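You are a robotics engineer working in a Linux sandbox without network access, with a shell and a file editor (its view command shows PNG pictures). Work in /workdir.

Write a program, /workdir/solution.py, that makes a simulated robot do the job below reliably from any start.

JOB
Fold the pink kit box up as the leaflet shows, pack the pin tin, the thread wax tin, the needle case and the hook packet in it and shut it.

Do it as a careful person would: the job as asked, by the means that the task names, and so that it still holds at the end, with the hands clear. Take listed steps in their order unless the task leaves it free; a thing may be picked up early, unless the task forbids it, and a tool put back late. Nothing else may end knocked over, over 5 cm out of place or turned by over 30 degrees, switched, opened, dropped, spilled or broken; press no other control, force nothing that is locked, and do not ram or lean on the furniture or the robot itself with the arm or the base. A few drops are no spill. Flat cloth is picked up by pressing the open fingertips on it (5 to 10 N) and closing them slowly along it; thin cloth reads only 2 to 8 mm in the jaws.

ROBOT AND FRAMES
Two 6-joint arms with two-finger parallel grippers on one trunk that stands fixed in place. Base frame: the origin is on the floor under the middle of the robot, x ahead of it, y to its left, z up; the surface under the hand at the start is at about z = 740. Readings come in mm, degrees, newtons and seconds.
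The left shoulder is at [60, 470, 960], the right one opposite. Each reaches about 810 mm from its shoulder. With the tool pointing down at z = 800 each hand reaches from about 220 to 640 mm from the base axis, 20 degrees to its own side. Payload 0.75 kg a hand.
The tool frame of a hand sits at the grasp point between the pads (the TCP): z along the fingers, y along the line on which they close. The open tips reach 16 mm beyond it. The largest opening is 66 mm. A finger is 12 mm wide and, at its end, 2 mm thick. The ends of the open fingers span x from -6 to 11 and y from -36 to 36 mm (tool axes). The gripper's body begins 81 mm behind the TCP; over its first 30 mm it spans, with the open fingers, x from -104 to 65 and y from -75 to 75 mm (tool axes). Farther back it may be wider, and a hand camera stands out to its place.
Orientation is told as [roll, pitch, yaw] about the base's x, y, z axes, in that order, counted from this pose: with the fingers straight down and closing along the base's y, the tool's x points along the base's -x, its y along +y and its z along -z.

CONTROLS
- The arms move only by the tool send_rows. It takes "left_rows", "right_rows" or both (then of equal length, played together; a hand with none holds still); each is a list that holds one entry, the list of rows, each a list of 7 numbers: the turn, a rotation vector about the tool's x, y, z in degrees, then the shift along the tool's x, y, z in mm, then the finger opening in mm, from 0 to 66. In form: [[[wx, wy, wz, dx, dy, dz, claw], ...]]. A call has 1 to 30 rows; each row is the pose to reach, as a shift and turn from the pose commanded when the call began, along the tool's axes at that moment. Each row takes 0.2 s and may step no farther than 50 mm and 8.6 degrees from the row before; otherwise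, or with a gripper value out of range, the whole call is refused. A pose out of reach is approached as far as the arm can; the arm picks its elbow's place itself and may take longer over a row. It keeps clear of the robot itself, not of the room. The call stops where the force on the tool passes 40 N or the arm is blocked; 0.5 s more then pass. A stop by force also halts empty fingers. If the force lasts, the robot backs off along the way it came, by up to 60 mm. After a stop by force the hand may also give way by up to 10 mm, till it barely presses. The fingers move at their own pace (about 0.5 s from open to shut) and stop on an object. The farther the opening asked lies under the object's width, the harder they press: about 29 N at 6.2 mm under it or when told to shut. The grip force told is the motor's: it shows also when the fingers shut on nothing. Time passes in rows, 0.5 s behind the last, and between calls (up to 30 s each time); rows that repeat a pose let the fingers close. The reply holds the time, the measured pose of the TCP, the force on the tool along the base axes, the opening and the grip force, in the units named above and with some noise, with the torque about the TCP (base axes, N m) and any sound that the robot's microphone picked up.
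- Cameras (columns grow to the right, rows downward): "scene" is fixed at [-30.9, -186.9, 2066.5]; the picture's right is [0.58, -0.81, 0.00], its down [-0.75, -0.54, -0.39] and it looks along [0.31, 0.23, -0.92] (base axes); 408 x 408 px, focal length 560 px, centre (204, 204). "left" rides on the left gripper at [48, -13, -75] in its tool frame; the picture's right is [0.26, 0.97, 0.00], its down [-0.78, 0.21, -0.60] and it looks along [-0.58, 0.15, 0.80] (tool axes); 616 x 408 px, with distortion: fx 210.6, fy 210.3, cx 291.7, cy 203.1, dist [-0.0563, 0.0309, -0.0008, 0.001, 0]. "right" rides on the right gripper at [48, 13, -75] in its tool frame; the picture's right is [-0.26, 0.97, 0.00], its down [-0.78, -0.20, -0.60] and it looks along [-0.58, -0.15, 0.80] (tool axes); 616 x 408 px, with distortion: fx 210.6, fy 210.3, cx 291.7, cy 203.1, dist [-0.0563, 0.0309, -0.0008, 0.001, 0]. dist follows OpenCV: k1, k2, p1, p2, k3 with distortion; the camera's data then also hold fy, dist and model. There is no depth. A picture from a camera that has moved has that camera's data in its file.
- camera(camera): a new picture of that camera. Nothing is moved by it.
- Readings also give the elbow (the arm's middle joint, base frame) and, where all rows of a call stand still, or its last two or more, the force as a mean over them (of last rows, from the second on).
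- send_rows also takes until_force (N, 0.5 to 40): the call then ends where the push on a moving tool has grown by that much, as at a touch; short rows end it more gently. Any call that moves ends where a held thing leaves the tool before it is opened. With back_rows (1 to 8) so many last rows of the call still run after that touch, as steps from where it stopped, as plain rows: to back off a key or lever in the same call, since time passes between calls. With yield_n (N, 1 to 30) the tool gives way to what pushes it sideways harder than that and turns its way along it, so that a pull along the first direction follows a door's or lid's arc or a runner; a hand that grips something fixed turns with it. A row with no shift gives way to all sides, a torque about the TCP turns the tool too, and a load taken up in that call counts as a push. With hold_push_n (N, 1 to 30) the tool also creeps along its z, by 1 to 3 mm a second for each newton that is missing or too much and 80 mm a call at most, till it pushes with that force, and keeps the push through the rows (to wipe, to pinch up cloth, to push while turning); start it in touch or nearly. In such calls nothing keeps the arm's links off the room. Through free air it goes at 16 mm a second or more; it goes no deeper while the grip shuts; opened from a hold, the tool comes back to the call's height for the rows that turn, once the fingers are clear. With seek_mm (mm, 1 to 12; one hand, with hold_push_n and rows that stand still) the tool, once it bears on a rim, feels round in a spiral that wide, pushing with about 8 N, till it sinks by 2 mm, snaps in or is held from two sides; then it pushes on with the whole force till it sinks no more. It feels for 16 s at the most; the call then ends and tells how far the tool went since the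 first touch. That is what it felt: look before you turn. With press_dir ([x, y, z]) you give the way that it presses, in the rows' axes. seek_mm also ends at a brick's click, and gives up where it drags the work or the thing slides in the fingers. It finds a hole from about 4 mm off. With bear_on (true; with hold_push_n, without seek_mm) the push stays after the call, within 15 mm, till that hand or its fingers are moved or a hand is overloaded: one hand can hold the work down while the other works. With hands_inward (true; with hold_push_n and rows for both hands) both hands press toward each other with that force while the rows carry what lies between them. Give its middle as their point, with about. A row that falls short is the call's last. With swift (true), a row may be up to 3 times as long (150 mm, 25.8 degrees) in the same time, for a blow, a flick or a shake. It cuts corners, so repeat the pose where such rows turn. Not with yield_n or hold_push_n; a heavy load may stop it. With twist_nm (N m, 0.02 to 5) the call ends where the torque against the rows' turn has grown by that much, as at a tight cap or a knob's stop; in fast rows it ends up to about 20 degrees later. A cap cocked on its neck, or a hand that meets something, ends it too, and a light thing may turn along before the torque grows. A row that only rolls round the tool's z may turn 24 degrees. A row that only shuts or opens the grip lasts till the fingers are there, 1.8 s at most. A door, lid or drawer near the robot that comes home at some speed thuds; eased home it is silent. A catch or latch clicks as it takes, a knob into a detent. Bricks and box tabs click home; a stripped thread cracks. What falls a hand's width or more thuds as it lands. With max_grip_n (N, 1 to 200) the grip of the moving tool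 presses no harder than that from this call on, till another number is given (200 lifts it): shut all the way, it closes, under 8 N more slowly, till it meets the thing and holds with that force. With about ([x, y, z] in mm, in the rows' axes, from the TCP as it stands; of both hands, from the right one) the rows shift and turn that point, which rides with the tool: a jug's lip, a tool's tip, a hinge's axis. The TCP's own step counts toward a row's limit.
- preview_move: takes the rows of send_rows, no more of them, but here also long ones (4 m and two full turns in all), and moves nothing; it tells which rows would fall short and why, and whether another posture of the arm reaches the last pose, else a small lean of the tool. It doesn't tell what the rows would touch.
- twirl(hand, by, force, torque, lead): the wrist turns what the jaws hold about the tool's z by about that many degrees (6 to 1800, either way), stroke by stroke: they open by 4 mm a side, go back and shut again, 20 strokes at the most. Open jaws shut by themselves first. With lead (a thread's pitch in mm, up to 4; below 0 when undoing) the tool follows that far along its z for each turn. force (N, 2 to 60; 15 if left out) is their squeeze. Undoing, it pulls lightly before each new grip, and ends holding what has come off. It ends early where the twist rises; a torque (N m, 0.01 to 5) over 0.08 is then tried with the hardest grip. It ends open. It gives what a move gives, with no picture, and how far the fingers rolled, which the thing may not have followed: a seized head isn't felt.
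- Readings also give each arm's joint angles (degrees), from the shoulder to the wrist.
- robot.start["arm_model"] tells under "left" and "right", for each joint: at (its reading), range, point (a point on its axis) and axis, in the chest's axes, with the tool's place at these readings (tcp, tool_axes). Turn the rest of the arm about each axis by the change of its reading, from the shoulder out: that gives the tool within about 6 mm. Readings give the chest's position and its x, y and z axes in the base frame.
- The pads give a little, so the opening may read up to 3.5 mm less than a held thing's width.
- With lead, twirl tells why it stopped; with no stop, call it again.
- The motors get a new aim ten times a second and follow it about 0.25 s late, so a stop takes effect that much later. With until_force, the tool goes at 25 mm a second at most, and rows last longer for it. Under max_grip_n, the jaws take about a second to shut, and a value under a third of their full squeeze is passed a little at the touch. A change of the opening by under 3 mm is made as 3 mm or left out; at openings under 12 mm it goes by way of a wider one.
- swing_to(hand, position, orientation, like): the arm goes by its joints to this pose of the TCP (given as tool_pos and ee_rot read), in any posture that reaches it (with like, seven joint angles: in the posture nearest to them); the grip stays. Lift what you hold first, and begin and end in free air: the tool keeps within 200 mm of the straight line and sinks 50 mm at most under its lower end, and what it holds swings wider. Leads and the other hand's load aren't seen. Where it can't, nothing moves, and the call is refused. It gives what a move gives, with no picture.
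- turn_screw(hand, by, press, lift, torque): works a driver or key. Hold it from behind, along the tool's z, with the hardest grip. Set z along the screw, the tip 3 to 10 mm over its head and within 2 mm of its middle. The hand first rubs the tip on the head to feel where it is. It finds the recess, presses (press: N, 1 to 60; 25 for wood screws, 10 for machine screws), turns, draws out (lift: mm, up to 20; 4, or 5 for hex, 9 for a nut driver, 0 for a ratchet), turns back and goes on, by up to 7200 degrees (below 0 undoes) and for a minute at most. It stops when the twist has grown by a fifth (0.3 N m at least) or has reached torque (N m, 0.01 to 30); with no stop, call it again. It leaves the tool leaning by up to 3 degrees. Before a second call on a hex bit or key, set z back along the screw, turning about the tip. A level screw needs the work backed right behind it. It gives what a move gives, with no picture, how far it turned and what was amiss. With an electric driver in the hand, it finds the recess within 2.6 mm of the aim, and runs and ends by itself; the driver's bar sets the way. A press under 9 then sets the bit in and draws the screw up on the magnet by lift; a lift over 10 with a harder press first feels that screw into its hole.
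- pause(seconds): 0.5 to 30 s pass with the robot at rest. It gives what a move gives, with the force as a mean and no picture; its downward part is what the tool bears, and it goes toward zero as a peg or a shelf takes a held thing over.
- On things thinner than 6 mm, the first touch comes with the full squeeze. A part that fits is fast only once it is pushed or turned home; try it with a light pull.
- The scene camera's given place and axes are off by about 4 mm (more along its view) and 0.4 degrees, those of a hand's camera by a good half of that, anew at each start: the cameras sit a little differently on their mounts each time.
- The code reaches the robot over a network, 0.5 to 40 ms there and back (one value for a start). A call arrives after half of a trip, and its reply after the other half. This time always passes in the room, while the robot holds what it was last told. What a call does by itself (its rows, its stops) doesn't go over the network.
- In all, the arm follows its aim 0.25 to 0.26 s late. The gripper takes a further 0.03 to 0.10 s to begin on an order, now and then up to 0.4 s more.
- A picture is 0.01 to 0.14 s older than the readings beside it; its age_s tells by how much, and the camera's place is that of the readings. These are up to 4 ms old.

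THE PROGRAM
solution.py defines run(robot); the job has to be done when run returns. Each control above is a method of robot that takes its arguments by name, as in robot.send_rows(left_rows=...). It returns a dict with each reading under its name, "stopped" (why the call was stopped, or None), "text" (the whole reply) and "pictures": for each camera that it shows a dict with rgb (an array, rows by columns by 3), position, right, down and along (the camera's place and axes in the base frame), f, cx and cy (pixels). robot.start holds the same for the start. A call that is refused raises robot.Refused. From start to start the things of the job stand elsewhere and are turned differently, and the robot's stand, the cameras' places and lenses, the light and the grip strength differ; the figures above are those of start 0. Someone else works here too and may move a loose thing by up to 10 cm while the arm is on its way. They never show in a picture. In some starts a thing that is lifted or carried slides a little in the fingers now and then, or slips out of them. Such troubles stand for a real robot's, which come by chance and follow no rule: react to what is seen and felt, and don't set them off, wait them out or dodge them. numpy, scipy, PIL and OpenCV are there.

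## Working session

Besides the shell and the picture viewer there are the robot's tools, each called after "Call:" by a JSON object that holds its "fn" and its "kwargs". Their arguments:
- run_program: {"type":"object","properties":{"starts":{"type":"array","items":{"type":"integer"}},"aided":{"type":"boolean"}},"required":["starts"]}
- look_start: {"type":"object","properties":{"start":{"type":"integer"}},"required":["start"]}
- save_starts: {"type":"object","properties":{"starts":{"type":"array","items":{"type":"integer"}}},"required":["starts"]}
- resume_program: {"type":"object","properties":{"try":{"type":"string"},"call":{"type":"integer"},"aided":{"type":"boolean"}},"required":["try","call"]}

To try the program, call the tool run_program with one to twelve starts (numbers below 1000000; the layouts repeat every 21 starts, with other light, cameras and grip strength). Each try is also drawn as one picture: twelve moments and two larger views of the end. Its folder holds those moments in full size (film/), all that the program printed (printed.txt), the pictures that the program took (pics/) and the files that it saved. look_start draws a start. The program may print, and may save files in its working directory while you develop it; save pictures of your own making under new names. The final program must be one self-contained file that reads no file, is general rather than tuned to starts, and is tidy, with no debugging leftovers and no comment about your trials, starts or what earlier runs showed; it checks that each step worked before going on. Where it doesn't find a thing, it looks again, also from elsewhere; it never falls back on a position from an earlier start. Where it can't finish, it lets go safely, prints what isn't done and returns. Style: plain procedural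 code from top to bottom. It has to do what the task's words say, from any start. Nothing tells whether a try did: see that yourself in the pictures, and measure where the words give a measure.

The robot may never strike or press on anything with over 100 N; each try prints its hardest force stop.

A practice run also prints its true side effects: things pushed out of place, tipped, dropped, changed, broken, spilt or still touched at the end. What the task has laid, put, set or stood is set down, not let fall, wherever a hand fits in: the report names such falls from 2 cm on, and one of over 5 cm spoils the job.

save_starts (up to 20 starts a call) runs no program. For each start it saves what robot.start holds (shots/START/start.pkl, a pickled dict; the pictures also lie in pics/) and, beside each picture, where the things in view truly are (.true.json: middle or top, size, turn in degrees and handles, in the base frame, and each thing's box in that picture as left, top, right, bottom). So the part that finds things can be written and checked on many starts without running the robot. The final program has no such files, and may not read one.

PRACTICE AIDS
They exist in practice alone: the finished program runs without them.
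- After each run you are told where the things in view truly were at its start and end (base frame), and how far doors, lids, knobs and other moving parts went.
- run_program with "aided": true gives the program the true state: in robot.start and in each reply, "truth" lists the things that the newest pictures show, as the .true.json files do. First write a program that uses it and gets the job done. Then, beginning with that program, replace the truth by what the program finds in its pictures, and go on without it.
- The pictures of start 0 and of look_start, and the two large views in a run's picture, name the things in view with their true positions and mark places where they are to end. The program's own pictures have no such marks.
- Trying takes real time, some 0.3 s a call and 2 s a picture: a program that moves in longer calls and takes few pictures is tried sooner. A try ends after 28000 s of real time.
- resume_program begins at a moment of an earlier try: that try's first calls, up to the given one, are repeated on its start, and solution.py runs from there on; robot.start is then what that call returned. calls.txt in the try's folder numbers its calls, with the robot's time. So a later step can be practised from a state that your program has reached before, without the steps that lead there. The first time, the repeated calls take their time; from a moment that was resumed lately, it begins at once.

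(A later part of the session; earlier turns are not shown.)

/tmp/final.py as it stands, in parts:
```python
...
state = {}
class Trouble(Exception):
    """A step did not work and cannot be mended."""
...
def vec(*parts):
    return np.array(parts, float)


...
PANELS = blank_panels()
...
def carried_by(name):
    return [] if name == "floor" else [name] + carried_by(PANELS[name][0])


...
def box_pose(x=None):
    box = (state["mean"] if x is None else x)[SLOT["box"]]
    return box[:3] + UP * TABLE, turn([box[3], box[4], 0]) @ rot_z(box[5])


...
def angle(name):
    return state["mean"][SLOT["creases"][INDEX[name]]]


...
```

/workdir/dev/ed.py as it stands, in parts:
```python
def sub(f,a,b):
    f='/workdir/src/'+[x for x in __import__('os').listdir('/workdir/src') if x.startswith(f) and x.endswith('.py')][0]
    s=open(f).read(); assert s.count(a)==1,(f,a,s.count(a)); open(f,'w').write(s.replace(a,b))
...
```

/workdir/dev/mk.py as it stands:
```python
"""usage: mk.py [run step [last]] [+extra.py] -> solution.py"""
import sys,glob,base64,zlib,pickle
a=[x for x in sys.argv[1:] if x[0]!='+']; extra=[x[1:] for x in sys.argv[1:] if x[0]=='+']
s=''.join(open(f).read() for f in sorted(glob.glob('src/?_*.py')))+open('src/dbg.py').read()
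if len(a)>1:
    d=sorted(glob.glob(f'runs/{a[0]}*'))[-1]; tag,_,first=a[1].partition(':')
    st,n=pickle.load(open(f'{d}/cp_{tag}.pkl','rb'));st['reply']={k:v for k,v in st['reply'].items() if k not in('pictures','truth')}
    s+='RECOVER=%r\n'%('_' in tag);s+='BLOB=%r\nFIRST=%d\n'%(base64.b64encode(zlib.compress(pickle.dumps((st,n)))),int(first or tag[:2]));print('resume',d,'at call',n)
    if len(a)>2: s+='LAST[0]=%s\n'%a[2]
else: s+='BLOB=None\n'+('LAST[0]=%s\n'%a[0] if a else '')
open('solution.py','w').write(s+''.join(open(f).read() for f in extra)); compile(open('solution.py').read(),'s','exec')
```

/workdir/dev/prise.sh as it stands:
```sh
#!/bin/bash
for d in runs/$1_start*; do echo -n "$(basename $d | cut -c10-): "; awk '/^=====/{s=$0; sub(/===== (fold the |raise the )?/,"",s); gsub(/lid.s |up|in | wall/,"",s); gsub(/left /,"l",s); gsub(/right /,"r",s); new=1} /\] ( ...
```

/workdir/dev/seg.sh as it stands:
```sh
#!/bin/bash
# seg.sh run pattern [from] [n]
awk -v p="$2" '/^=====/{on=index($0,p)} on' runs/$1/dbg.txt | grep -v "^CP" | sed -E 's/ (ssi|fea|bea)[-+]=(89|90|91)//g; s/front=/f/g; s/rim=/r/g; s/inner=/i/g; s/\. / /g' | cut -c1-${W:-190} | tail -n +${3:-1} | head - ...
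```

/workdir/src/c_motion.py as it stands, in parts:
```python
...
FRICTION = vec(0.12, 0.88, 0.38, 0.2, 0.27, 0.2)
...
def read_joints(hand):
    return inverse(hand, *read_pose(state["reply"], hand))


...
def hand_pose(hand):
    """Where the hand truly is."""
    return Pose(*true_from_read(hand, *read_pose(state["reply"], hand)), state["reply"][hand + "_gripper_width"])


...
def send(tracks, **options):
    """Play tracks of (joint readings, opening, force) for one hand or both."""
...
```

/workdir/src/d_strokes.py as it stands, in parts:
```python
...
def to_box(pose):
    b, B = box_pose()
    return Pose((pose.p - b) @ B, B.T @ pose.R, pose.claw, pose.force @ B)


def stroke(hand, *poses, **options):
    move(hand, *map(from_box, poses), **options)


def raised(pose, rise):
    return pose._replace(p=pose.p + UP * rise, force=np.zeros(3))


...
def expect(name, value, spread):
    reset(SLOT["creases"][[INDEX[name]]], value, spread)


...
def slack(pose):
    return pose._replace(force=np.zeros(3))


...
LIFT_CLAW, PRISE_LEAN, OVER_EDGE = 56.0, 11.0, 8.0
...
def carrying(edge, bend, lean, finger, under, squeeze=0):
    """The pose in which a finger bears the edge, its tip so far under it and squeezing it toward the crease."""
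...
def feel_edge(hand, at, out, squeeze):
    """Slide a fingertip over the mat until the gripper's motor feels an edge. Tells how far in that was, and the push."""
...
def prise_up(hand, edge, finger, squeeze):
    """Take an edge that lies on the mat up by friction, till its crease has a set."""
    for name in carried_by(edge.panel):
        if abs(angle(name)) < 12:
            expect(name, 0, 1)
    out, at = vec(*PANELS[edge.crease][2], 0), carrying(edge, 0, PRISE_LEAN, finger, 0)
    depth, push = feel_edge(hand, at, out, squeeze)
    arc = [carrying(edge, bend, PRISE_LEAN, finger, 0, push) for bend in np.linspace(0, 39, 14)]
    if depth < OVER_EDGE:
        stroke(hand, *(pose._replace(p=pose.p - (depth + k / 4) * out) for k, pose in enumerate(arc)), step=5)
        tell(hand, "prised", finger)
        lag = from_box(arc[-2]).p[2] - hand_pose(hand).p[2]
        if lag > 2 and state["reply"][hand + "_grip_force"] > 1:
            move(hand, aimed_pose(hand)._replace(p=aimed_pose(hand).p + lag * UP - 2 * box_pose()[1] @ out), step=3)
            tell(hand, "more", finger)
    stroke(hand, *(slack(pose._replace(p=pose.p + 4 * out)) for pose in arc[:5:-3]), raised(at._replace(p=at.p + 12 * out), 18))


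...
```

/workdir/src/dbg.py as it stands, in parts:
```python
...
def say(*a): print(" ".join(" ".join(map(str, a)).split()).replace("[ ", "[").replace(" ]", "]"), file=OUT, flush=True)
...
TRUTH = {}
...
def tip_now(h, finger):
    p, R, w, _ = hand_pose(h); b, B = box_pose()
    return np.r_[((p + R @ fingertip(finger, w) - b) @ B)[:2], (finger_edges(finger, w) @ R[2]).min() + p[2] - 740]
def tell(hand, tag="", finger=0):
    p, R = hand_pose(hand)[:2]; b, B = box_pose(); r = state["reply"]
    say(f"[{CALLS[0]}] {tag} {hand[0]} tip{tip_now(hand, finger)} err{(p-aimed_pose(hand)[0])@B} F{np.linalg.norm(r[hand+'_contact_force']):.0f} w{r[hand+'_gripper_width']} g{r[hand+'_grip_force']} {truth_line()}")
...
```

```bash
cd /workdir; cat src/c_motion.py; sed -n 1,125p src/a_head.py
```

```text
# ---------------------------------------------------------------- moving
# The joints are springs with friction: each is led by its friction's width in the way it is going,
# and aimed beyond its place by as much as makes the fingertips push with the force that is wanted.

FRICTION = vec(0.12, 0.88, 0.38, 0.2, 0.27, 0.2)
STIFFNESS = vec(145, 210, 320, 35, 80, 8)
Pose = namedtuple("Pose", "p R claw force", defaults=(np.zeros(3),))


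def begin(robot):
    state.clear()
    state.update(robot=robot, reply=robot.start, clicks=0, inset=0, pressed=set(), chosen=None, failed=[])
    for hand in HANDS:
        restart_command(hand)
        state["claw", hand] = float(np.clip(robot.start[hand + "_gripper_width"], 0, 66))
    begin_estimate(robot.start)


def read_joints(hand):
    return inverse(hand, *read_pose(state["reply"], hand))


def restart_command(hand):
    state["command", hand] = read_pose(state["reply"], hand)
    state["aim", hand], state["force", hand] = read_joints(hand), np.zeros(3)
    state["lead", hand], state["bias", hand], state["hold", hand] = np.zeros(6), np.zeros(6), None
    state["strained", hand] = False


def hand_pose(hand):
    """Where the hand truly is."""
    return Pose(*true_from_read(hand, *read_pose(state["reply"], hand)), state["reply"][hand + "_gripper_width"])


def aimed_pose(hand):
    """Where the hand was last sent."""
    return Pose(*true_from_read(hand, *forward(hand, state["aim", hand])), state["claw", hand], state["force", hand])


def force_felt(hand):
    return np.linalg.norm(state["reply"][hand + "_contact_force"])


def height_over_aim(hand):
    return hand_pose(hand).p[2] - aimed_pose(hand).p[2]


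def joints_for(hand, pose):
    """The joint readings at which the hand truly has this pose."""
    q = inverse(hand, pose.p, pose.R)
    return q - joint_error(hand, q - joint_error(hand, q, state["mean"]), state["mean"])


def give(hand, q, force):
    """By how many degrees each joint gives while the fingertips push with this force."""
    if not force.any():
        return np.zeros(6)
    tips = [p + R @ TIP for p, R in (forward(hand, q + step) for step in np.vstack([np.zeros(6), np.eye(6) / 100]))]
    return np.degrees(np.degrees((tips[1:] - tips[0]) @ force / 10) / STIFFNESS)


def between(a, b, step, degrees):
    """Evenly spaced poses from a (left out) to b."""
    swing = rotvec(a.R.T @ b.R)
    n = int(np.ceil(max(1e-6, np.linalg.norm(b.p - a.p) / step, np.linalg.norm(swing) / degrees,
                        np.linalg.norm(b.force - a.force) / 4)))
    return [Pose(a.p + (b.p - a.p) * k, a.R @ turn(swing * k), a.claw + (b.claw - a.claw) * k,
                 a.force + (b.force - a.force) * k) for k in np.arange(1, n + 1) / n]


def send(tracks, **options):
    """Play tracks of (joint readings, opening, force) for one hand or both."""
    rows = {hand: [Pose(*state["command", hand], state["claw", hand])] for hand in tracks}
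    last = {hand: state["aim", hand] + give(hand, state["aim", hand], state["force", hand]) for hand in tracks}
    for k in range(max(map(len, tracks.values()))):
        steps = {}
        for hand, track in tracks.items():
            q, claw, force = track[min(k, len(track) - 1)]
            state["aim", hand], state["claw", hand], state["force", hand] = q, float(np.clip(claw, 0, 66)), force
            state["strained", hand] |= force.any()
            q = q + give(hand, q, force)
            state["lead", hand], last[hand] = np.clip(state["lead", hand] + 12 * (q - last[hand]), -FRICTION, FRICTION), q
            target = Pose(*forward(hand, q + state["lead", hand] - state["bias", hand]), state["claw", hand])
            steps[hand] = between(rows[hand][-1], target, 48, 8.4)
        for hand, poses in steps.items():
            rows[hand] += poses + poses[-1:] * (max(map(len, steps.values())) - len(poses))
    for hand in tracks:
        reset(SLOT[hand, "play"], 0, PLAY)
    play({hand: rows[hand][1:] for hand in tracks}, options)


def play(rows, options):
    """Send rows of read poses; card that merely slides out from between open fingers does not end the move."""
    while any(rows.values()):
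        arguments, done = {}, 30
        for hand in rows:
            (p, R), part = state["command", hand], rows[hand][:done]
            arguments[hand + "_rows"] = [[np.r_[rotvec(R.T @ row.R), (row.p - p) @ R, np.clip(row.claw, 0, 66)].tolist()
                                          for row in part]]
            state["command", hand] = part[-1][:2]
        reply = state["reply"] = state["robot"].send_rows(**arguments, **options)
        state["clicks"] += "".join(re.findall(r"heard.*", reply["text"])).count("click")
        slid = re.search(r"row (\d+).*left the tool", reply["stopped"] or "")
        short = re.search(r"out of reach.*?row (\d+)", reply["text"])
        if slid and len(rows) == 1 and part[int(slid[1]) - 1].claw > 3:
            done = int(slid[1])
            state["command", hand] = read_pose(reply, hand)
            rows[hand][done:done] = between(Pose(*state["command", hand], part[done - 1].claw), part[done - 1], 48, 8.4)
        elif reply["stopped"] or short:
            for hand in {*rows, *re.findall(r"(left|right) hand", reply["stopped"] or "")}:
                restart_command(hand)
                state["strained", hand] = True
                if not reply["stopped"]:
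                    state["command", hand] = rows[hand][int(short[1]) - 1][:2]
            raise Mishap(reply["stopped"] or "the arm fell short")
        rows = {hand: rows[hand][done:] for hand in rows}


def renew_command(hand):
    """Rows count from the arm's last command, which may creep under strain: state it anew, in free air."""
    p, R = state["command", hand]
    orientation = Rotation.from_matrix(R @ np.diag([-1.0, 1.0, -1.0])).as_euler("xyz", degrees=True)
    with suppress(state["robot"].Refused):
        state["reply"] = state["robot"].swing_to(hand=hand, position=p.tolist(), orientation=orientation.tolist(),
                                                 like=state["reply"][hand + "_joint angles"])
        state["strained", hand] = False


def line_track(hand, poses, step, degrees=4):
    last, track = aimed_pose(hand), []
    for pose in poses:
        track += [(joints_for(hand, at), at.claw, at.force) for at in between(last, pose, step, degrees)]
        last = pose
    return track


def move(hand, *poses, step=10, degrees=4, **options):
    """Move along straight lines."""
    send({hand: line_track(hand, poses, step, degrees)}, **options)


def glide(hand, *poses):
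    """Move along straight lines through free air, and learn by how much the arm ends off its aim."""
    move(hand, *poses)
    state["bias", hand] += 0.8 * (read_joints(hand) - state["aim", hand])


def joint_path(hand, poses):
    """Poses along a way that is straight in the joints between the given ones."""
    path = []
    for a, b in zip(poses, poses[1:]):
        q0, q1 = inverse(hand, a.p, a.R), inverse(hand, b.p, b.R)
        rough = [forward(hand, q0 + (q1 - q0) * k / 6) for k in range(7)]
        n = 1 + int(sum(max(np.linalg.norm(v[0] - u[0]) / 30, np.linalg.norm(rotvec(u[1].T @ v[1])) / 7)
                        for u, v in zip(rough, rough[1:])))
        path += [Pose(*forward(hand, q0 + (q1 - q0) * k), a.claw + (b.claw - a.claw) * k) for k in np.arange(1, n + 1) / n]
    return path


def swing(hand, *poses):
    """Move through free air, ending gently."""
    path = joint_path(hand, [aimed_pose(hand), *poses])
    path[-1:] = between(([aimed_pose(hand)] + path)[-2], path[-1], 10, 3)
    send({hand: [(joints_for(hand, pose), pose.claw, pose.force) for pose in path]})
    state["bias", hand] += 0.5 * (read_joints(hand) - state["aim", hand])


def set_claw(hand, claw, limit=200):
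    send({hand: [(state["aim", hand], claw, state["force", hand])] * 2}, max_grip_n=limit)


def take_view(camera):
    return make_view(camera, state["robot"].camera(camera=camera)["pictures"][camera], state["reply"])


def look(camera):
    """Take a picture and bring the estimate up to date with it."""
    view = take_view(camera)
    view["fit"] = best_fit(view)
    if view["fit"].share < 0.62:
        raise Mishap("the box does not look as expected")
    adopt(view["fit"])
    return view


# ---------------------------------------------------------------- finding room

def other(hand):
    return HANDS[hand == "left"]


def leaning(spin, lean, toward):
    """Tool axes: the fingers down, turned by spin, then tipped by lean so that they point toward a heading."""
    return turn(rot_z(toward) @ vec(0, -lean, 0)) @ rot_z(spin) @ np.diag([-1.0, 1.0, -1.0])


def parked(hand):
    return Pose(vec(270, 370 * SIDE[hand], 1010), leaning(0, 0, 0), 66)


def room_from_platform(balls):
    c, r = balls
    return (np.hypot(np.maximum(c[:, 0] - PLATFORM_EDGE, 0), np.maximum(c[:, 2] - PLATFORM_TOP, 0)) - r).min()


def room_around(hand, pose, balls):
    """Clearance from the leaflet, of all but the fingers from the table, and from the robot's platform,
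    which the arm also avoids with its command."""
    (c, r), room = balls, room_from_platform(balls)
    if room < 50 + 3 * np.linalg.norm(pose.force):
        q = joints_for(hand, pose)
        room = min(room, room_from_platform(hand_balls(hand, *forward(hand, q + give(hand, q, pose.force)), pose.claw)))
    leaflet = np.maximum((c - LEAFLET_FOOT) @ LEAFLET_FACE, abs(c[:, 1]) - LEAFLET_HALF) - r
    return min(room, leaflet.min(), (c[:, 2] - r)[FINGERS:].min() - TABLE)


def card_tree(shapes, without=()):
    """A search tree over the raised card at some sets of crease angles, and over the things around it."""
    b, B = box_pose()
    cloud = np.vstack([card_cloud(angles, [name for name in without if name in INDEX]) for angles in shapes])
    things = [thing_cloud(name) for name in state["things"] if name not in without]
    return cKDTree(np.vstack([cloud[cloud[:, 2] > 6] @ B.T + b, -100 * UP, *things]))


def room_from_card(balls, tree, first=0):
    return (tree.query(balls[0][first:])[0] - balls[1][first:]).min()


def free_way(hand, pose):
    """The most direct way to a pose on which a hand has room, if there is one."""
    start, tree = aimed_pose(hand)._replace(force=np.zeros(3)), card_tree([creases()])
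    rest = hand_balls(other(hand), *hand_pose(other(hand))[:3])

    def room(at):
        balls = hand_balls(hand, *at[:3])
        low = (balls[0][:, 2] - balls[1]).min() - TABLE
        return min(room_around(hand, at, balls), gap_between(balls, rest) - 8, room_from_card(balls, tree), low,
                   4 * joint_margin(hand, at.p, at.R) + 25)

    def via(at, rise, out):
        return at._replace(p=at.p + UP * rise + unit((shoulder(hand) - at.p) * [1, 1, 0]) * out)

    ways = [[pose]] + [[via(start, *shift), via(pose, *shift), pose] for shift in (
        (40, 0), (80, 0), (50, 60), (120, 30), (110, 110), (200, 60))]
    ways += [[via(start, *shift), parked(hand), via(pose, *shift), pose] for shift in ((60, 20), (150, 40))]
    enough, widest = min(18, room(start) - 1, room(pose) - 1), (-np.inf, None)
    for way in ways:
        widest = max(widest, (min(map(room, joint_path(hand, [start, *way]))), way), key=lambda entry: entry[0])
        if widest[0] >= enough:
            break
    return widest[1] if widest[0] >= min(enough, 0) else None


def travel(hand, pose):
    """Bring a hand through free air to a pose."""
    if state["strained", hand]:
        renew_command(hand)
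    way = free_way(hand, pose)
    if way is None:
        raise Mishap(f"the {hand} hand finds no free way")
    swing(hand, *way)


def park(*hands):
    away = [hand for hand in hands or HANDS if np.linalg.norm(aimed_pose(hand).p - parked(hand).p) > 15]
    if len(away) == 2 and free_way(away[0], parked(away[0])) is None:
        away.reverse()
    for hand in away:
        travel(hand, parked(hand))
"""Fold the pink kit box, pack the four notions in it and shut it."""
import re
from collections import namedtuple
from contextlib import suppress
from itertools import product

import cv2
import numpy as np
from scipy.ndimage import map_coordinates
from scipy.spatial import cKDTree
from scipy.spatial.distance import cdist
from scipy.spatial.transform import Rotation

TABLE = 740.0
HANDS = ("left", "right")
UP = np.array([0.0, 0.0, 1.0])
PLATFORM_EDGE, PLATFORM_TOP = 183.0, 835.0
LEAFLET_FOOT, LEAFLET_FACE, LEAFLET_HALF = np.array([615.0, 0.0, TABLE]), np.array([-0.84, 0.0, 0.545]), 240.0
state = {}


class Trouble(Exception):
    """A step did not work and cannot be mended."""


class Mishap(Exception):
    """A stroke went wrong and may be tried again."""


# ---------------------------------------------------------------- geometry

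def vec(*parts):
    return np.array(parts, float)


def unit(v):
    return np.asarray(v, float) / np.linalg.norm(v)


def turn(rotvec):
    """Rotation matrix of a rotation vector in degrees."""
    return cv2.Rodrigues(np.radians(np.asarray(rotvec, float)))[0]


def rotvec(R):
    return Rotation.from_matrix(R).as_rotvec(degrees=True)


def rot_y(deg):
    c, s = np.cos(np.radians(deg)), np.sin(np.radians(deg))
    return np.array([[c, 0, s], [0, 1, 0], [-s, 0, c]])


def rot_z(deg):
    c, s = np.cos(np.radians(deg)), np.sin(np.radians(deg))
    return np.array([[c, -s, 0], [s, c, 0], [0, 0, 1]])


def wrap(deg):
    return (deg + 180) % 360 - 180


def tool_axes(along, closing):
    """Tool axes with the fingers along one direction, closing as near as may be along another."""
    z = unit(along)
    y = unit(closing - z * (z @ closing))
    return np.stack([np.cross(y, z), y, z], 1)


# ---------------------------------------------------------------- the arms

SIDE = {"left": 1, "right": -1}
UPPER_ARM, ELBOW_OFFSET, FOREARM, WRIST = 300.0, 59.55, 300.0, 199.7


def shoulder(hand):
    return vec(60, 470 * SIDE[hand], 960)


def forward(hand, q):
    """Pose of the TCP at the six joint angles q."""
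    s = -SIDE[hand]
    upper = rot_z(s * q[0]) @ rot_y(q[1])
    fore = upper @ rot_y(q[2])
    R = fore @ rot_z(s * q[3]) @ rot_y(q[4]) @ rot_z(s * q[5])
    return shoulder(hand) + upper @ vec(ELBOW_OFFSET, 0, UPPER_ARM) + FOREARM * fore[:, 2] + WRIST * R[:, 2], R


def inverse(hand, p, R):
    """Joint angles for a pose of the TCP; beyond reach, those of the stretched arm."""
    s = -SIDE[hand]
    w = p - WRIST * R[:, 2] - shoulder(hand)
    upper, offset = np.hypot(UPPER_ARM, ELBOW_OFFSET), np.arctan2(ELBOW_OFFSET, UPPER_ARM)
    bend = np.arccos(np.clip((w @ w - upper ** 2 - FOREARM ** 2) / (2 * upper * FOREARM), -1, 1))
    lift = np.arctan2(np.hypot(w[0], w[1]), w[2]) - np.arctan2(FOREARM * np.sin(bend), upper + FOREARM * np.cos(bend))
    waist, lift, elbow = np.degrees([np.arctan2(w[1], w[0]), lift - offset, bend + offset])
    M = (rot_z(waist) @ rot_y(lift + elbow)).T @ R
    roll, pitch, spin = np.degrees([np.arctan2(M[1, 2], M[0, 2]), np.arccos(np.clip(M[2, 2], -1, 1)),
                                    np.arctan2(M[2, 1], -M[2, 0])])
    return vec(s * waist, lift, elbow, s * roll, pitch, s * spin)


def joint_margin(hand, p, R):
    """Degrees by which a pose stays inside the joint ranges and away from the arm's singular postures."""
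    q = inverse(hand, p, R)
    return min(68 - q[1], (q[2] - 42) / 2, 170 - q[2], 170 - abs(q[3]), q[4] - 10, 124 - q[4], 172 - abs(q[5]))


# ---------------------------------------------------------------- the hands

TIP = vec(2.8, 0, 16)


def fingertip(finger, claw):
    """Middle of a fingertip's inner edge in the tool frame; finger is +1 or -1, or 0 for the point between them."""
    return TIP + vec(0, finger * claw / 2, 0)


def finger_edges(finger, claw):
    """Points along the four long edges of a finger, or of both."""
    tip = np.array([(-2, 0, 16), (7.5, 0, 16), (-2, 2.3, 16), (7.5, 2.3, 16)])
    root = np.array([(-23, 3, -44), (27, 3, -44), (-20, 27, -44), (22, 27, -44)])
    points = (tip + (root - tip) * np.linspace(0, 1, 61)[:, None, None]).reshape(-1, 3) + vec(0, claw / 2, 0)
    return np.vstack([points * [1, s, 1] for s in ([finger] if finger else [-1, 1])])
```

```bash
cd /workdir; cat dev/ed.py; python3 - <<'E'
exec(open('dev/ed.py').read())
sub('c_','''def send(tracks, **options):
    """Play tracks of (joint readings, opening, force) for one hand or both."""
''','''def send(tracks, onward=False, **options):
    """Play tracks of (joint readings, opening, force) for one hand or both.

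    Onward, the joints are led the way of their places alone, however the force changes meanwhile."""
''')
sub('c_','''            q, claw, force = track[min(k, len(track) - 1)]
            state["aim", hand]''','''            q, claw, force = track[min(k, len(track) - 1)]
            going = q - state["aim", hand]
            state["aim", hand]''')
sub('c_','''            state["lead", hand], last[hand] = np.clip(state["lead", hand] + 12 * (q - last[hand]), -FRICTION, FRICTION), q
''','''            going, last[hand] = going if onward else q - last[hand], q
            state["lead", hand] = np.clip(state["lead", hand] + 12 * going, -FRICTION, FRICTION)
''')
sub('d_','''for k, pose in enumerate(arc)), step=5)''','''for k, pose in enumerate(arc)), step=5, onward=True)''')
E
python3 dev/mk.py 088_start84 11 14
```

```text
def sub(f,a,b):
    f='/workdir/src/'+[x for x in __import__('os').listdir('/workdir/src') if x.startswith(f) and x.endswith('.py')][0]
    s=open(f).read(); assert s.count(a)==1,(f,a,s.count(a)); open(f,'w').write(s.replace(a,b))
def redef(f,name,new):
    """replace a top-level def"""
    import re
    f='/workdir/src/'+[x for x in __import__('os').listdir('/workdir/src') if x.startswith(f) and x.endswith('.py')][0]
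    s=open(f).read(); a=s.index('def %s('%name) if s.startswith('def %s('%name) else s.index('\ndef %s('%name)+1
    m=re.search(r'\n\n\n(?=\S)',s[a:]); b=a+m.start() if m else len(s.rstrip('\n'))
    open(f,'w').write(s[:a]+new.strip('\n')+s[b:] if new.strip() else s[:a]+s[b:].lstrip('\n'))
resume runs/088_start84 at call 319
```

Call:
{"fn": "resume_program", "kwargs": {"try": "088_start84", "call": 319, "aided": true}}

```text
start 84: the program ran to its end; ended at 849 s after 100 calls; force stops 0; side effects: none; picture: runs/089_start84/film.png
truly, at the start (base frame, mm): pink kit box middle [385.0, -101.0, 741.0], turned 22.0 degrees; pin tin middle [511.0, 339.0, 757.0], turned -87.0 degrees; pink kit box inside top [384.0, -99.0, 743.0], turned 22.0 degrees; thread wax tin middle [516.0, 259.0, 757.0], turned -87.0 degrees; needle case middle [439.0, 295.0, 757.0], turned -83.0 degrees; hook packet middle [366.0, 290.0, 757.0], turned -92.0 degrees; pink kit box back wall middle [349.0, -12.0, 741.0], turned to -0.0 degrees (shut 90.0, open 0.0); pink kit box lid middle [315.0, 72.0, 741.0], turned to 0.0 degrees (shut 90.0, open 0.0); pink kit box left back ear middle [237.0, -58.0, 741.0], turned to 0.0 degrees (shut 90.0, open 0.0); pink kit box right back ear middle [460.0, 33.0, 741.0], turned to 0.0 degrees (shut 90.0, open 0.0); pink kit box left side middle [273.0, -146.0, 741.0], turned to 0.0 degrees (shut 90.0, open 0.0); pink kit box right side middle [497.0, -55.0, 741.0], turned to 0.0 degrees (shut 90.0, open 0.0); pink kit box left lid wing middle [211.0, 33.0, 741.0], turned to 0.0 degrees (shut 90.0, open 0.0); pink kit box right lid wing middle [415.0, 116.0, 741.0], turned to 0.0 degrees (shut 90.0, open 0.0); pink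 kit box front wall middle [421.0, -189.0, 741.0], turned to -0.0 degrees (shut 90.0, open 0.0); pink kit box lid flap middle [282.0, 152.0, 741.0], turned to 0.0 degrees (shut 90.0, open 0.0)
truly, at the end (base frame, mm): pink kit box middle [319.0, -23.0, 788.0], turned -90.0 degrees; pin tin middle [511.0, 339.0, 757.0], turned -87.0 degrees; thread wax tin middle [516.0, 259.0, 757.0], turned -87.0 degrees; needle case middle [439.0, 295.0, 757.0], turned -83.0 degrees; hook packet middle [366.0, 290.0, 757.0], turned -92.0 degrees; notions board middle [444.0, 295.0, 744.0], turned -87.0 degrees; pink kit box right side middle [334.0, -120.0, 806.0], turned to 88.9 degrees (shut 90.0, open 0.0); pink kit box left side middle [335.0, 73.0, 806.0], turned to 91.0 degrees (shut 90.0, open 0.0); pink kit box wall top middle [298.0, -23.0, 870.0], turned to 81.5 degrees (shut 90.0, open 0.0); pink kit box front wall middle [280.0, -23.0, 853.0], turned to 89.5 degrees (shut 90.0, open 0.0); pink kit box right back ear middle [388.0, -93.0, 761.0], turned to 84.9 degrees (shut 90.0, open 0.0); pink kit box right lid wing middle [490.0, -114.0, 760.0], turned to 93.0 degrees (shut 90.0, open 0.0); pink kit box left back ear middle [387.0, 46.0, 761.0], turned to 87.3 degrees (shut 90.0, open 0.0)
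truly, parts that move: pink kit box back wall turns from 90 (shut) to 0 (open) degrees: -0 at the start, -1.5 to 90.7 on the way, 40.6 at the end; pink kit box lid turns from 90 (shut) to 0 (open) degrees: 0 at the start, -0.2 to 3.2 on the way, -0 at the end; pink kit box left back ear turns from 90 (shut) to 0 (open) degrees: 0 at the start, -11.4 to 148.3 on the way, 87.3 at the end; pink kit box right back ear turns from 90 (shut) to 0 (open) degrees: 0 at the start, -7.2 to 139.2 on the way, 84.9 at the end; pink kit box left side turns from 90 (shut) to 0 (open) degrees: 0 at the start, 0 to 140 on the way, 91 at the end; pink kit box right side turns from 90 (shut) to 0 (open) degrees: 0 at the start, 0 to 138 on the way, 88.9 at the end; pink kit box left lid wing turns from 90 (shut) to 0 (open) degrees: 0 at the start, 0 to 162.1 on the way, 94.7 at the end; pink kit box right lid wing turns from 90 (shut) to 0 (open) degrees: 0 at the start, 0 to 159.2 on the way, 93 at the end
STOP dev stop
```

```bash
cd /workdir; grep -E "PLAN|prised|more|bent|MISHAP|=====" runs/089_start84/dbg.txt | sed -E 's/ \([-0-9,t]+\)//' | cut -c1-130; dev/prise.sh 089
```

```text
===== fold the lid's flap in 0
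PLAN 15/17 l ((-40, 292.2), 25, 1) hold [-40 140] l25
[332] prised l tip[-47.3 235.3 14.8] err[-7.3 -42.5 -8.7] F10 w55.2 g0.0 flap=2
[342] prised l tip[-46. 288.6 10.3] err[-4.6 8.7 -13.4] F25 w58.6 g7.5 flap=17
[343] more l tip[-46. 241.9 25.] err[-5.7 -35. -10.2] F6 w57.0 g2.9 flap=114
[346] bent l tip[-41.4 224.8 25.7] err[-1.9 -4. -2.3] F11 w22.3 g0.3 flap=127
===== fold the lid's left wing in 0
PLAN 24/25 l (('side', -1), ((-112, -25), array([1. , 0.3]), -1))
PLAN 22/25 l ((-132.2, 180), 25, 1) hold [40 180] l25
[375] prised l tip[-129.5 179.3 13.6] err[-8.8 0.2 -11.9] F32 w58.0 g8.2 wwi-=20
[376] more l tip[-121.4 179.5 27.5] err[-3.3 0.2 -8.3] F14 w57.0 g5.8 wwi-=43
[379] bent l tip[-57.2 180.1 14.] err[0.8 -0.2 2.1] F16 w13.3 g0.0 wwi-=160
===== fold the lid's right wing in 0
PLAN 17/20 r ((132.2, 215), 25, -1) hold [-40 215] l25
[399] prised r tip[131. 214.8 11.3] err[9.1 0.6 -14.3] F25 w58.0 g7.3 wwi+=17
[400] more r tip[97.8 197.9 26.3] err[-20.4 -16.9 -11.1] F6 w55.8 g0.1 wwi+=10
[403] bent r tip[57.8 216.1 14.5] err[-0.6 1.1 1.3] F15 w13.6 g0.1 wwi+=157
84:  |flap  s17/1 24/4 24/6 23/8 p10/0 s18/0 24/5 25/7 26/7 28/9 p25/7 m6/2 |lwing s28/3 19/3 34/7 p32/8 m14/5 |rwing s28/2 15/4 33/7 p25/7 m6/0
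```

```bash
cd /workdir; sed -n '/^def prise_up/,/^def lift_edge/p' bak/src_076/d_strokes.py; grep -n "lift_edge(" bak/src_076/e_steps.py; for s in 12 19 20 26; do W=170 dev/seg.sh 076_start$s "flap" 2 40 | grep -E "PLAN.*292|push|prised|more" | sed -E 's/ \([-0-9,t]+\)//' | tail -4; done;  W=170 dev/seg.sh 083_start77 "flap" 2 24 | grep -E "PLAN.*292|push|prised|more" | sed -E 's/ \([-0-9,t]+\)//'
```

```text
def prise_up(hand, edge, finger, squeeze):
    """Slide a fingertip over the mat until the gripper's motor feels the edge, and take that up by friction."""
    out, at = vec(*PANELS[edge.crease][2], 0), carrying(edge, 0, PRISE_LEAN, finger, 0)
    outside = at._replace(p=at.p + 8 * out)
    glide(hand, from_box(raised(outside, 12)))
    stroke(hand, raised(outside, 5), outside._replace(force=-5 * UP), step=6)
    for push in squeeze + vec(2, 3.5, 5):
        stroke(hand, at._replace(p=at.p - 3 * out, force=-4 * UP - push * out), step=3)
        tell(hand, f"push {push}", finger)
        if state["reply"][hand + "_grip_force"] > squeeze:
            break
    arc = [carrying(edge, bend, PRISE_LEAN, finger, 0, push) for bend in np.linspace(0, 39, 14)]
    stroke(hand, *(pose._replace(p=pose.p - (3 + k / 4) * out) for k, pose in enumerate(arc)), step=5)
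    tell(hand, "prised", finger)
    lag = from_box(arc[-2]).p[2] - hand_pose(hand).p[2]
    if lag > 2:
        move(hand, aimed_pose(hand)._replace(p=aimed_pose(hand).p + lag * UP - 2 * box_pose()[1] @ out), step=3)
        tell(hand, "more", finger)
    stroke(hand, *(slack(pose._replace(p=pose.p + 4 * out)) for pose in arc[:5:-3]), raised(outside._replace(p=at.p + 12 * out), 18))


def lift_edge(plan, top, squeeze):
26:    lift_edge(plan, FULL_BEND, 6)
112:    lift_edge(plan, FIRST_ROLL - 12, 6)
464:    lift_edge(plan, LID_FOLDS[name], 7 if name == "flap" else 6)
[361] push 9.0 l tip[-39.3 290.1 -0.8] err[0.8 0.4 0.2] F19 w57.4 g5.8
[362] push 10.5 l tip[-39.3 290 -0.7] err[0.8 0.1 0.4] F22 w58.1 g6.5
[363] push 12.0 l tip[-39.1 289.8 -0.5] err[0.9 -0.7 0.7] F15 w59.4 g6.6
[364] prised l tip[-39.3 280.9 25.7] err[1 1.6 1.9] F19 w59.1 g7.0 flap=41
[383] push 9.0 l tip[-40.3 289.5 -0.1] err[-0.1 0.2 1.] F19 w56.8 g5.7 flap=1
[384] push 10.5 l tip[-40.2 289.5 -0.] err[-0 0.1 1.1] F19 w57.0 g6.1 flap=1
[385] push 12.0 l tip[-40.3 289.4 0.] err[-0.1 -0.2 1.2] F17 w57.3 g6.7 flap=1
[386] prised l tip[-40.7 283.1 20.4] err[-0.3 4.8 -3.5] F22 w57.3 g6.1 flap=34
[330] push 9.0 l tip[-41.4 290.4 -0.7] err[-0.9 1.1 0.1] F18 w56.8 g6.1
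[331] push 10.5 l tip[-41.4 290.4 -0.7] err[-0.9 1 0.1] F18 w57.0 g6.1
[332] push 12.0 l tip[-41.5 290.3 -0.7] err[-1 0.8 0.2] F21 w57.3 g6.9
[333] prised l tip[-41.4 281.8 24.4] err[-0.9 3.4 0.1] F20 w57.3 g6.4 flap=40
[368] push 11.5 l tip[-40.5 291.2 -0.] err[0 1.2 0.8] F18 w58.1 g6.6 flap=5
[369] push 13.0 l tip[-40.6 290.7 0.1] err[-0.2 0.5 1.] F19 w58.5 g8.5 flap=5
[370] prised l tip[-45 257 16.8] err[-4.7 -20.6 -6.9] F20 w56.9 g3.3 flap=77
[371] more l tip[-46 256.2 17.9] err[-5.5 -19.5 -11.] F14 w56.9 g3.4 flap=78
PLAN 11/15 r ((0, 292.2), 25, -1) hold [0 140] l35
[475] push 0 r tip[-1.4 292.6 1.1] err[-1.5 0.9 1.3] F7 w55.2 g1.2
[476] push 10.0 r tip[-0.5 291.9 -0.2] err[-0.8 -1.3 0.2] F16 w56.7 g6.5
[477] push 12.0 r tip[-0.6 291.8 -0.1] err[-0.8 -0.4 0.5] F20 w57.5 g8.5
[478] prised r tip[4.4 249.9 16.4] err[4.2 -29.6 -7.4] F15 w55.9 g0.0
[479] more r tip[6.8 248.2 21.1] err[6.4 -29.3 -8.3] F8 w55.9 g0.1
[484] push 0 r tip[-2 290.7 2.1] err[-2 -1.4 2.4] F8 w56.1 g0.6
[485] push 11.0 r tip[-2.5 276.1 2.3] err[-2.6 -14.2 3.4] F13 w56.5 g1.1
[486] push 13.0 r tip[-0.8 252.6 2.5] err[-0.8 -23.2 3.9] F14 w56.3 g1.3
[487] push 15.0 r tip[0.6 223.9 2.3] err[0.5 -28.5 3.8] F13 w56.3 g0.9
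[488] push 17.0 r tip[2.3 196.6 2.1] err[1.6 -26.4 3.6] F19 w55.0 g0.1
[489] prised r tip[7.8 197.2 6.1] err[5.5 -14.6 -17.9] F20 w54.4 g0.0
[490] more r tip[11.7 197.5 16.6] err[9.6 -12.6 -24.] F22 w54.6 g0.1
[495] push 0 r tip[-3.5 287 2.7] err[-3.2 -5 3.] F2 w55.9 g0.2
[496] push 12.0 r tip[-3.2 266 2.2] err[-3.2 -20.6 3.3] F16 w56.5 g1.9
[497] push 14.0 r tip[-1 241.1 2.] err[-1.1 -24.7 3.3] F14 w56.5 g1.3
[498] push 16.0 r tip[2.1 205.9 2.3] err[2.1 -34.7 3.9] F14 w56.1 g0.7
[499] push 18.0 r tip[1.2 193.6 3.3] err[0.6 -10.7 4.2] F36 w52.5 g0.1
```

```bash
cd /workdir; cat > dev/x_prise.py <<'E'

def prise_up(hand, edge, finger, squeeze):
    for name in carried_by(edge.panel):
        if abs(angle(name)) < 12:
            expect(name, 0, 1)
    out, at = vec(*PANELS[edge.crease][2], 0), carrying(edge, 0, PRISE_LEAN, finger, 0)
    depth, push = feel_edge(hand, at, out, squeeze)
    arc = [carrying(edge, bend, PRISE_LEAN, finger, 0, push) for bend in np.linspace(0, 39, 14)]
    def t(tag):
        tell(hand, tag, finger); B = box_pose()[1]; R = B.T @ hand_pose(hand).R
        say("   F", np.array(state["reply"][hand + "_contact_force"]) @ B, "z", R[:, 2] * 57, "dq", read_joints(hand) - state["aim", hand], "lead", state["lead", hand], "want", state["force", hand] @ B)
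    t("start")
    for k, pose in enumerate(arc):
        stroke(hand, pose._replace(p=pose.p - (depth + k / 4) * out), step=5, onward=True)
        if k < 3 or k % 2: t(f"arc {k}")
        if state["reply"][hand + "_grip_force"] < 1: break
    raise Trouble("dev")
E
python3 dev/mk.py 088_start84 11 12 +dev/x_prise.py
```

```text
resume runs/088_start84 at call 319
```

Call:
{"fn": "resume_program", "kwargs": {"try": "088_start84", "call": 319, "aided": true}}

```text
start 84: the program ran to its end; ended at 689 s after 38 calls; force stops 0; side effects: none; picture: runs/090_start84/film.png
truly, at the start (base frame, mm): pink kit box middle [385.0, -101.0, 741.0], turned 22.0 degrees; pin tin middle [511.0, 339.0, 757.0], turned -87.0 degrees; pink kit box inside top [384.0, -99.0, 743.0], turned 22.0 degrees; thread wax tin middle [516.0, 259.0, 757.0], turned -87.0 degrees; needle case middle [439.0, 295.0, 757.0], turned -83.0 degrees; hook packet middle [366.0, 290.0, 757.0], turned -92.0 degrees; pink kit box back wall middle [349.0, -12.0, 741.0], turned to -0.0 degrees (shut 90.0, open 0.0); pink kit box lid middle [315.0, 72.0, 741.0], turned to 0.0 degrees (shut 90.0, open 0.0); pink kit box left back ear middle [237.0, -58.0, 741.0], turned to 0.0 degrees (shut 90.0, open 0.0); pink kit box right back ear middle [460.0, 33.0, 741.0], turned to 0.0 degrees (shut 90.0, open 0.0); pink kit box left side middle [273.0, -146.0, 741.0], turned to 0.0 degrees (shut 90.0, open 0.0); pink kit box right side middle [497.0, -55.0, 741.0], turned to 0.0 degrees (shut 90.0, open 0.0); pink kit box left lid wing middle [211.0, 33.0, 741.0], turned to 0.0 degrees (shut 90.0, open 0.0); pink kit box right lid wing middle [415.0, 116.0, 741.0], turned to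 0.0 degrees (shut 90.0, open 0.0); pink kit box front wall middle [421.0, -189.0, 741.0], turned to -0.0 degrees (shut 90.0, open 0.0); pink kit box lid flap middle [282.0, 152.0, 741.0], turned to 0.0 degrees (shut 90.0, open 0.0)
truly, at the end (base frame, mm): pink kit box middle [368.0, -83.0, 788.0], turned -36.0 degrees; pin tin middle [511.0, 339.0, 757.0], turned -87.0 degrees; pink kit box inside top [370.0, -81.0, 788.0], turned -36.0 degrees; thread wax tin middle [516.0, 259.0, 757.0], turned -87.0 degrees; needle case middle [439.0, 295.0, 757.0], turned -83.0 degrees; hook packet middle [366.0, 290.0, 757.0], turned -92.0 degrees; pink kit box front wall middle [346.0, -114.0, 854.0], turned to 89.5 degrees (shut 90.0, open 0.0); pink kit box wall top middle [356.0, -99.0, 870.0], turned to 81.5 degrees (shut 90.0, open 0.0); notions board middle [444.0, 295.0, 744.0], turned -87.0 degrees; pink kit box right side middle [456.0, -127.0, 807.0], turned to 89.0 degrees (shut 90.0, open 0.0); pink kit box left lid wing middle [380.0, 121.0, 742.0], turned to 0.2 degrees (shut 90.0, open 0.0); pink kit box left side middle [300.0, -13.0, 807.0], turned to 90.9 degrees (shut 90.0, open 0.0); pink kit box right back ear middle [466.0, -68.0, 761.0], turned to 85.0 degrees (shut 90.0, open 0.0); pink kit box lid flap middle [518.0, 124.0, 743.0], turned to 3.4 degrees (shut 90.0, open 0.0); pink kit box left back ear middle [352.0, 13.0, 761.0], turned to 87.2 degrees (shut 90.0, open 0.0)
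truly, parts that move: pink kit box back wall turns from 90 (shut) to 0 (open) degrees: -0 at the start, -0 to 41.1 on the way, 40.9 at the end; pink kit box lid turns from 90 (shut) to 0 (open) degrees: 0 at the start, -0.2 to 0.1 on the way, -0 at the end; pink kit box left back ear turns from 90 (shut) to 0 (open) degrees: 0 at the start, 0 to 87.2 on the way, 87.2 at the end; pink kit box right back ear turns from 90 (shut) to 0 (open) degrees: 0 at the start, 0 to 85.1 on the way, 85 at the end; pink kit box left side turns from 90 (shut) to 0 (open) degrees: 0 at the start, 0 to 90.9 on the way, 90.9 at the end; pink kit box right side turns from 90 (shut) to 0 (open) degrees: 0 at the start, 0 to 89 on the way, 89 at the end; pink kit box left lid wing turns from 90 (shut) to 0 (open) degrees: 0 at the start, 0 to 0.2 on the way, 0.2 at the end; pink kit box right lid wing turns from 90 (shut) to 0 (open) degrees: 0 at the start, 0 to 0.2 on the way, 0.2 at the end
STOP dev
```

```bash
cd /workdir; grep -A1 -E "start|arc" runs/090_start84/dbg.txt | sed -E 's/ \([-0-9,t]+\)//; s/\. / /g; s/^\[[0-9]+\] //' | cut -c1-150
```

```text
start l tip[-40.9 290.6 1.1] err[-0.3 -0.3 1.8] F22 w57.4 g8.8
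F [5.1 21 4.6] z [0.1 -12 -55.7] dq [-0.4 -0.2 0.2 1.3 0.2 0.4] lead [0.1 -0.9 0.4 0.2 0.1 0.2] want [0 -16 -6.5]
arc 0 l tip[-41 290.4 1.1] err[-0.4 -0.3 1.9] F25 w57.7 g9.4
F [12.3 22 -2.2] z [0.1 -12.1 -55.7] dq [-0.4 -0.2 0.2 1.4 0.3 0.2] lead [0.1 -0.9 0.4 0.2 -0 0.2] want [0 -16 0.]
arc 1 l tip[-41 290.4 1.1] err[-0.4 -0.1 -0.2] F25 w57.7 g9.6
F [10 22.4 -4.2] z [0.1 -12.1 -55.7] dq [-0.4 0 0.2 1.4 0 0.1] lead [0.1 -0.9 0.4 -0 0.3 0.2] want [0 -16 0.2]
arc 2 l tip[-41.3 290.3 1.2] err[-0.7 0.1 -2.1] F28 w57.7 g8.9
F [15.6 22.3 -6.6] z [0 -12.1 -55.7] dq [-0.5 0.2 0.2 1.4 -0.2 -0.1] lead [0.1 -0.9 0.4 -0.2 0.3 0.2] want [0 -16.1 0.3]
arc 3 l tip[-41.5 290.1 1.4] err[-1.1 0.5 -3.9] F24 w57.7 g9.3 flap=1
F [7.7 21.2 -7.2] z [0 -12.2 -55.7] dq [-0.5 0.4 0.3 1.5 -0.3 -0.3] lead [0.1 -0.9 0.4 -0.2 0.3 0.2] want [0 -16.3 0.5]
arc 5 l tip[-41.8 289.8 6.] err[-1.3 1.4 -3.4] F22 w57.7 g9.5 flap=7
F [2.4 21.1 -6.6] z [-0.1 -12.3 -55.7] dq [-0.7 0.3 0.3 1.6 -0.1 -0.4] lead [0.1 -0.9 0.4 -0.2 0.3 0.2] want [0 -16.8 0.7]
arc 7 l tip[-42 289.4 7.5] err[-1.4 2.7 -5.8] F28 w57.7 g9.0 flap=10
F [14.2 23.8 -6.5] z [-0.1 -12.3 -55.7] dq [-0.8 0.6 0.2 1.6 -0.3 -0.5] lead [0.1 -0.9 0.4 -0.2 0.3 0.2] want [0 -16.8 -0.9]
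arc 9 l tip[-42.5 288.6 10.2] err[-1.7 4.1 -7.] F29 w57.4 g8.3 flap=14
F [16.7 22.9 -7.2] z [-0.3 -12.4 -55.6] dq [-1 0.8 0.1 1.7 -0.1 -0.4] lead [0.1 -0.9 0.4 -0.2 0.3 0.2] want [0 -16.5 -2.9]
arc 11 l tip[-43.4 288.1 12.5] err[-2.5 6 -8.4] F23 w57.4 g8.3 flap=16
F [4.6 21.7 -5.] z [-0.5 -12.4 -55.6] dq [-1.2 0.9 0.2 1.7 -0.1 -0.5] lead [0.1 -0.9 0.4 -0.2 0.3 0.2] want [-0 -16 -4.7]
arc 13 l tip[-43.5 287.4 14.1] err[-2.6 8.2 -10.2] F26 w57.4 g8.2 flap=19
F [13.1 21.8 -4.8] z [-0.4 -12.4 -55.6] dq [-1.4 1.1 0.2 1.7 -0.3 -0.8] lead [0.1 -0.9 0.4 -0.2 0.3 0.2] want [0 -15.3 -6.6]
```

```bash
cd /workdir; cat > dev/x_prise.py <<'E'

def prise_up(hand, edge, finger, squeeze):
    for name in carried_by(edge.panel):
        if abs(angle(name)) < 12:
            expect(name, 0, 1)
    out = vec(*PANELS[edge.crease][2], 0)
    def t():
        tip = tip_now(hand, finger); r = state["reply"]
        return f"{tip[0]:.0f},{tip[1]:.0f},{tip[2]:.1f} g{r[hand+'_grip_force']} a{TRUTH['pink kit box lid flap']['now']:.0f}"
    for lean in (11, 5, 18, 11, 5, 18):
        at = carrying(edge, 0, lean, finger, 0)
        depth, push = feel_edge(hand, at, out, 6)
        log = [t()]; z0 = tip_now(hand, finger)[2]; rise = 0
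        def go(S):
            here = to_box(hand_pose(hand))
            pose = carrying(edge, 12, lean, finger, 0, S)
            stroke(hand, pose._replace(p=vec(pose.p[0], here.p[1] - 0.5, at.p[2] + rise)), step=3, onward=True)
        for k in range(14):
            rise += 2 if rise < 8 else 1.5; go(push)
            if tip_now(hand, finger)[2] - z0 > 8 or state["reply"][hand + "_grip_force"] < 1: break
        log.append(f"rise {rise}: " + t())
        for S in np.arange(push - 2, 0, -2):
            if state["reply"][hand + "_grip_force"] < 1: break
            go(S); log.append(f"S{S}: " + t())
        say("TRIAL", lean, push, " | ".join(log))
        stroke(hand, raised(slack(at), 14), raised(at._replace(p=at.p + 12 * out), 18))
    raise Trouble("dev")
E
python3 dev/mk.py 088_start84 11 12 +dev/x_prise.py
```

```text
resume runs/088_start84 at call 319
```

Call:
{"fn": "resume_program", "kwargs": {"try": "088_start84", "call": 319, "aided": true}}

```text
start 84: the program ran to its end; ended at 769 s after 126 calls; force stops 0; side effects: none; picture: runs/091_start84/film.png
truly, at the start (base frame, mm): pink kit box middle [385.0, -101.0, 741.0], turned 22.0 degrees; pin tin middle [511.0, 339.0, 757.0], turned -87.0 degrees; pink kit box inside top [384.0, -99.0, 743.0], turned 22.0 degrees; thread wax tin middle [516.0, 259.0, 757.0], turned -87.0 degrees; needle case middle [439.0, 295.0, 757.0], turned -83.0 degrees; hook packet middle [366.0, 290.0, 757.0], turned -92.0 degrees; pink kit box back wall middle [349.0, -12.0, 741.0], turned to -0.0 degrees (shut 90.0, open 0.0); pink kit box lid middle [315.0, 72.0, 741.0], turned to 0.0 degrees (shut 90.0, open 0.0); pink kit box left back ear middle [237.0, -58.0, 741.0], turned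 to 0.0 degrees (shut 90.0, open 0.0); pink kit box right back ear middle [460.0, 33.0, 741.0], turned to 0.0 degrees (shut 90.0, open 0.0); pink kit box left side middle [273.0, -146.0, 741.0], turned to 0.0 degrees (shut 90.0, open 0.0); pink kit box right side middle [497.0, -55.0, 741.0], turned to 0.0 degrees (shut 90.0, open 0.0); pink kit box left lid wing middle [211.0, 33.0, 741.0], turned to 0.0 degrees (shut 90.0, open 0.0); pink kit box right lid wing middle [415.0, 116.0, 741.0], turned to 0.0 degrees (shut 90.0, open 0.0); pink kit box front wall middle [421.0, -189.0, 741.0], turned to -0.0 degrees (shut 90.0, open 0.0); pink kit box lid flap middle [282.0, 152.0, 741.0], turned to 0.0 degrees (shut 90.0, open 0.0)
truly, at the end (base frame, mm): pink kit box middle [368.0, -82.0, 788.0], turned -36.0 degrees; pin tin middle [511.0, 339.0, 757.0], turned -87.0 degrees; pink kit box inside top [370.0, -80.0, 788.0], turned -36.0 degrees; thread wax tin middle [516.0, 259.0, 757.0], turned -87.0 degrees; needle case middle [439.0, 295.0, 757.0], turned -83.0 degrees; hook packet middle [366.0, 290.0, 757.0], turned -92.0 degrees; pink kit box front wall middle [346.0, -113.0, 854.0], turned to 89.5 degrees (shut 90.0, open 0.0); pink kit box wall top middle [357.0, -98.0, 870.0], turned to 81.5 degrees (shut 90.0, open 0.0); notions board middle [444.0, 295.0, 744.0], turned -87.0 degrees; pink kit box right side middle [456.0, -127.0, 807.0], turned to 89.0 degrees (shut 90.0, open 0.0); pink kit box left lid wing middle [381.0, 121.0, 742.0], turned to 0.3 degrees (shut 90.0, open 0.0); pink kit box left side middle [300.0, -13.0, 807.0], turned to 90.9 degrees (shut 90.0, open 0.0); pink kit box lid flap middle [519.0, 124.0, 742.0], turned to 2.1 degrees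 (shut 90.0, open 0.0); pink kit box right back ear middle [466.0, -67.0, 761.0], turned to 85.0 degrees (shut 90.0, open 0.0); pink kit box left back ear middle [353.0, 14.0, 761.0], turned to 87.2 degrees (shut 90.0, open 0.0)
truly, parts that move: pink kit box back wall turns from 90 (shut) to 0 (open) degrees: -0 at the start, -0 to 41.1 on the way, 40.9 at the end; pink kit box lid turns from 90 (shut) to 0 (open) degrees: 0 at the start, -0.2 to 0.4 on the way, -0 at the end; pink kit box left back ear turns from 90 (shut) to 0 (open) degrees: 0 at the start, 0 to 87.2 on the way, 87.2 at the end; pink kit box right back ear turns from 90 (shut) to 0 (open) degrees: 0 at the start, 0 to 85.1 on the way, 85 at the end; pink kit box left side turns from 90 (shut) to 0 (open) degrees: 0 at the start, 0 to 90.9 on the way, 90.9 at the end; pink kit box right side turns from 90 (shut) to 0 (open) degrees: 0 at the start, 0 to 89 on the way, 89 at the end; pink kit box left lid wing turns from 90 (shut) to 0 (open) degrees: 0 at the start, 0 to 0.3 on the way, 0.3 at the end; pink kit box right lid wing turns from 90 (shut) to 0 (open) degrees: 0 at the start, 0 to 0.2 on the way, 0.2 at the end
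STOP dev
```

```bash
cd /workdir; grep -E "TRIAL|MISHAP" runs/091_start84/dbg.txt | cut -c1-330; grep -n "^CARD\|CARD =" src/*.py
```

```text
TRIAL 11 11.5 -40,290,1.3 g6.6 a0 | rise 14.0: -41,289,9.3 g7.4 a12 | S9.5: -41,289,10.5 g6.4 a14 | S7.5: -41,288,10.8 g5.4 a14 | S5.5: -41,288,11.1 g4.6 a14 | S3.5: -41,289,11.3 g3.0 a13 | S1.5: -40,282,11.6 g0.0 a0
TRIAL 5 11.5 -40,290,1.0 g7.7 a0 | rise 12.5: -40,288,9.2 g7.9 a12 | S9.5: -41,288,9.7 g7.6 a13 | S7.5: -41,288,9.9 g6.6 a13 | S5.5: -41,288,10.3 g4.5 a13 | S3.5: -40,288,10.4 g2.9 a12 | S1.5: -40,281,12.7 g0.1 a0
TRIAL 18 13.5 -40,289,1.2 g6.9 a-0 | rise 12.5: -40,287,10.0 g8.2 a13 | S11.5: -40,287,10.4 g8.1 a13 | S9.5: -40,287,10.9 g6.6 a14 | S7.5: -40,287,11.0 g5.3 a14 | S5.5: -41,269,12.3 g0.1 a0
TRIAL 11 11.5 -40,289,1.1 g6.2 a0 | rise 9.5: -41,288,9.4 g7.0 a12 | S9.5: -40,288,9.7 g7.3 a13 | S7.5: -41,288,10.0 g4.8 a13 | S5.5: -40,288,10.1 g4.2 a13 | S3.5: -40,288,10.1 g2.6 a13 | S1.5: -39,282,14.2 g0.1 a0
TRIAL 5 11.5 -41,289,0.9 g6.1 a0 | rise 12.5: -41,288,10.7 g7.6 a14 | S9.5: -41,288,11.2 g7.2 a15 | S7.5: -41,288,11.8 g5.9 a15 | S5.5: -41,287,12.3 g3.5 a16 | S3.5: -40,277,14.0 g0.0 a1
TRIAL 18 13.5 -40,289,1.4 g6.1 a1 | rise 12.5: -40,287,10.5 g8.3 a14 | S11.5: -40,287,10.7 g7.7 a14 | S9.5: -40,287,10.7 g6.4 a14 | S7.5: -40,287,11.0 g4.5 a15 | S5.5: -40,287,12.0 g4.4 a16 | S3.5: -40,287,11.9 g2.8 a16 | S1.5: -40,278,12.9 g0.0 a2
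src/a_head.py:151:CARD = 2.8
```

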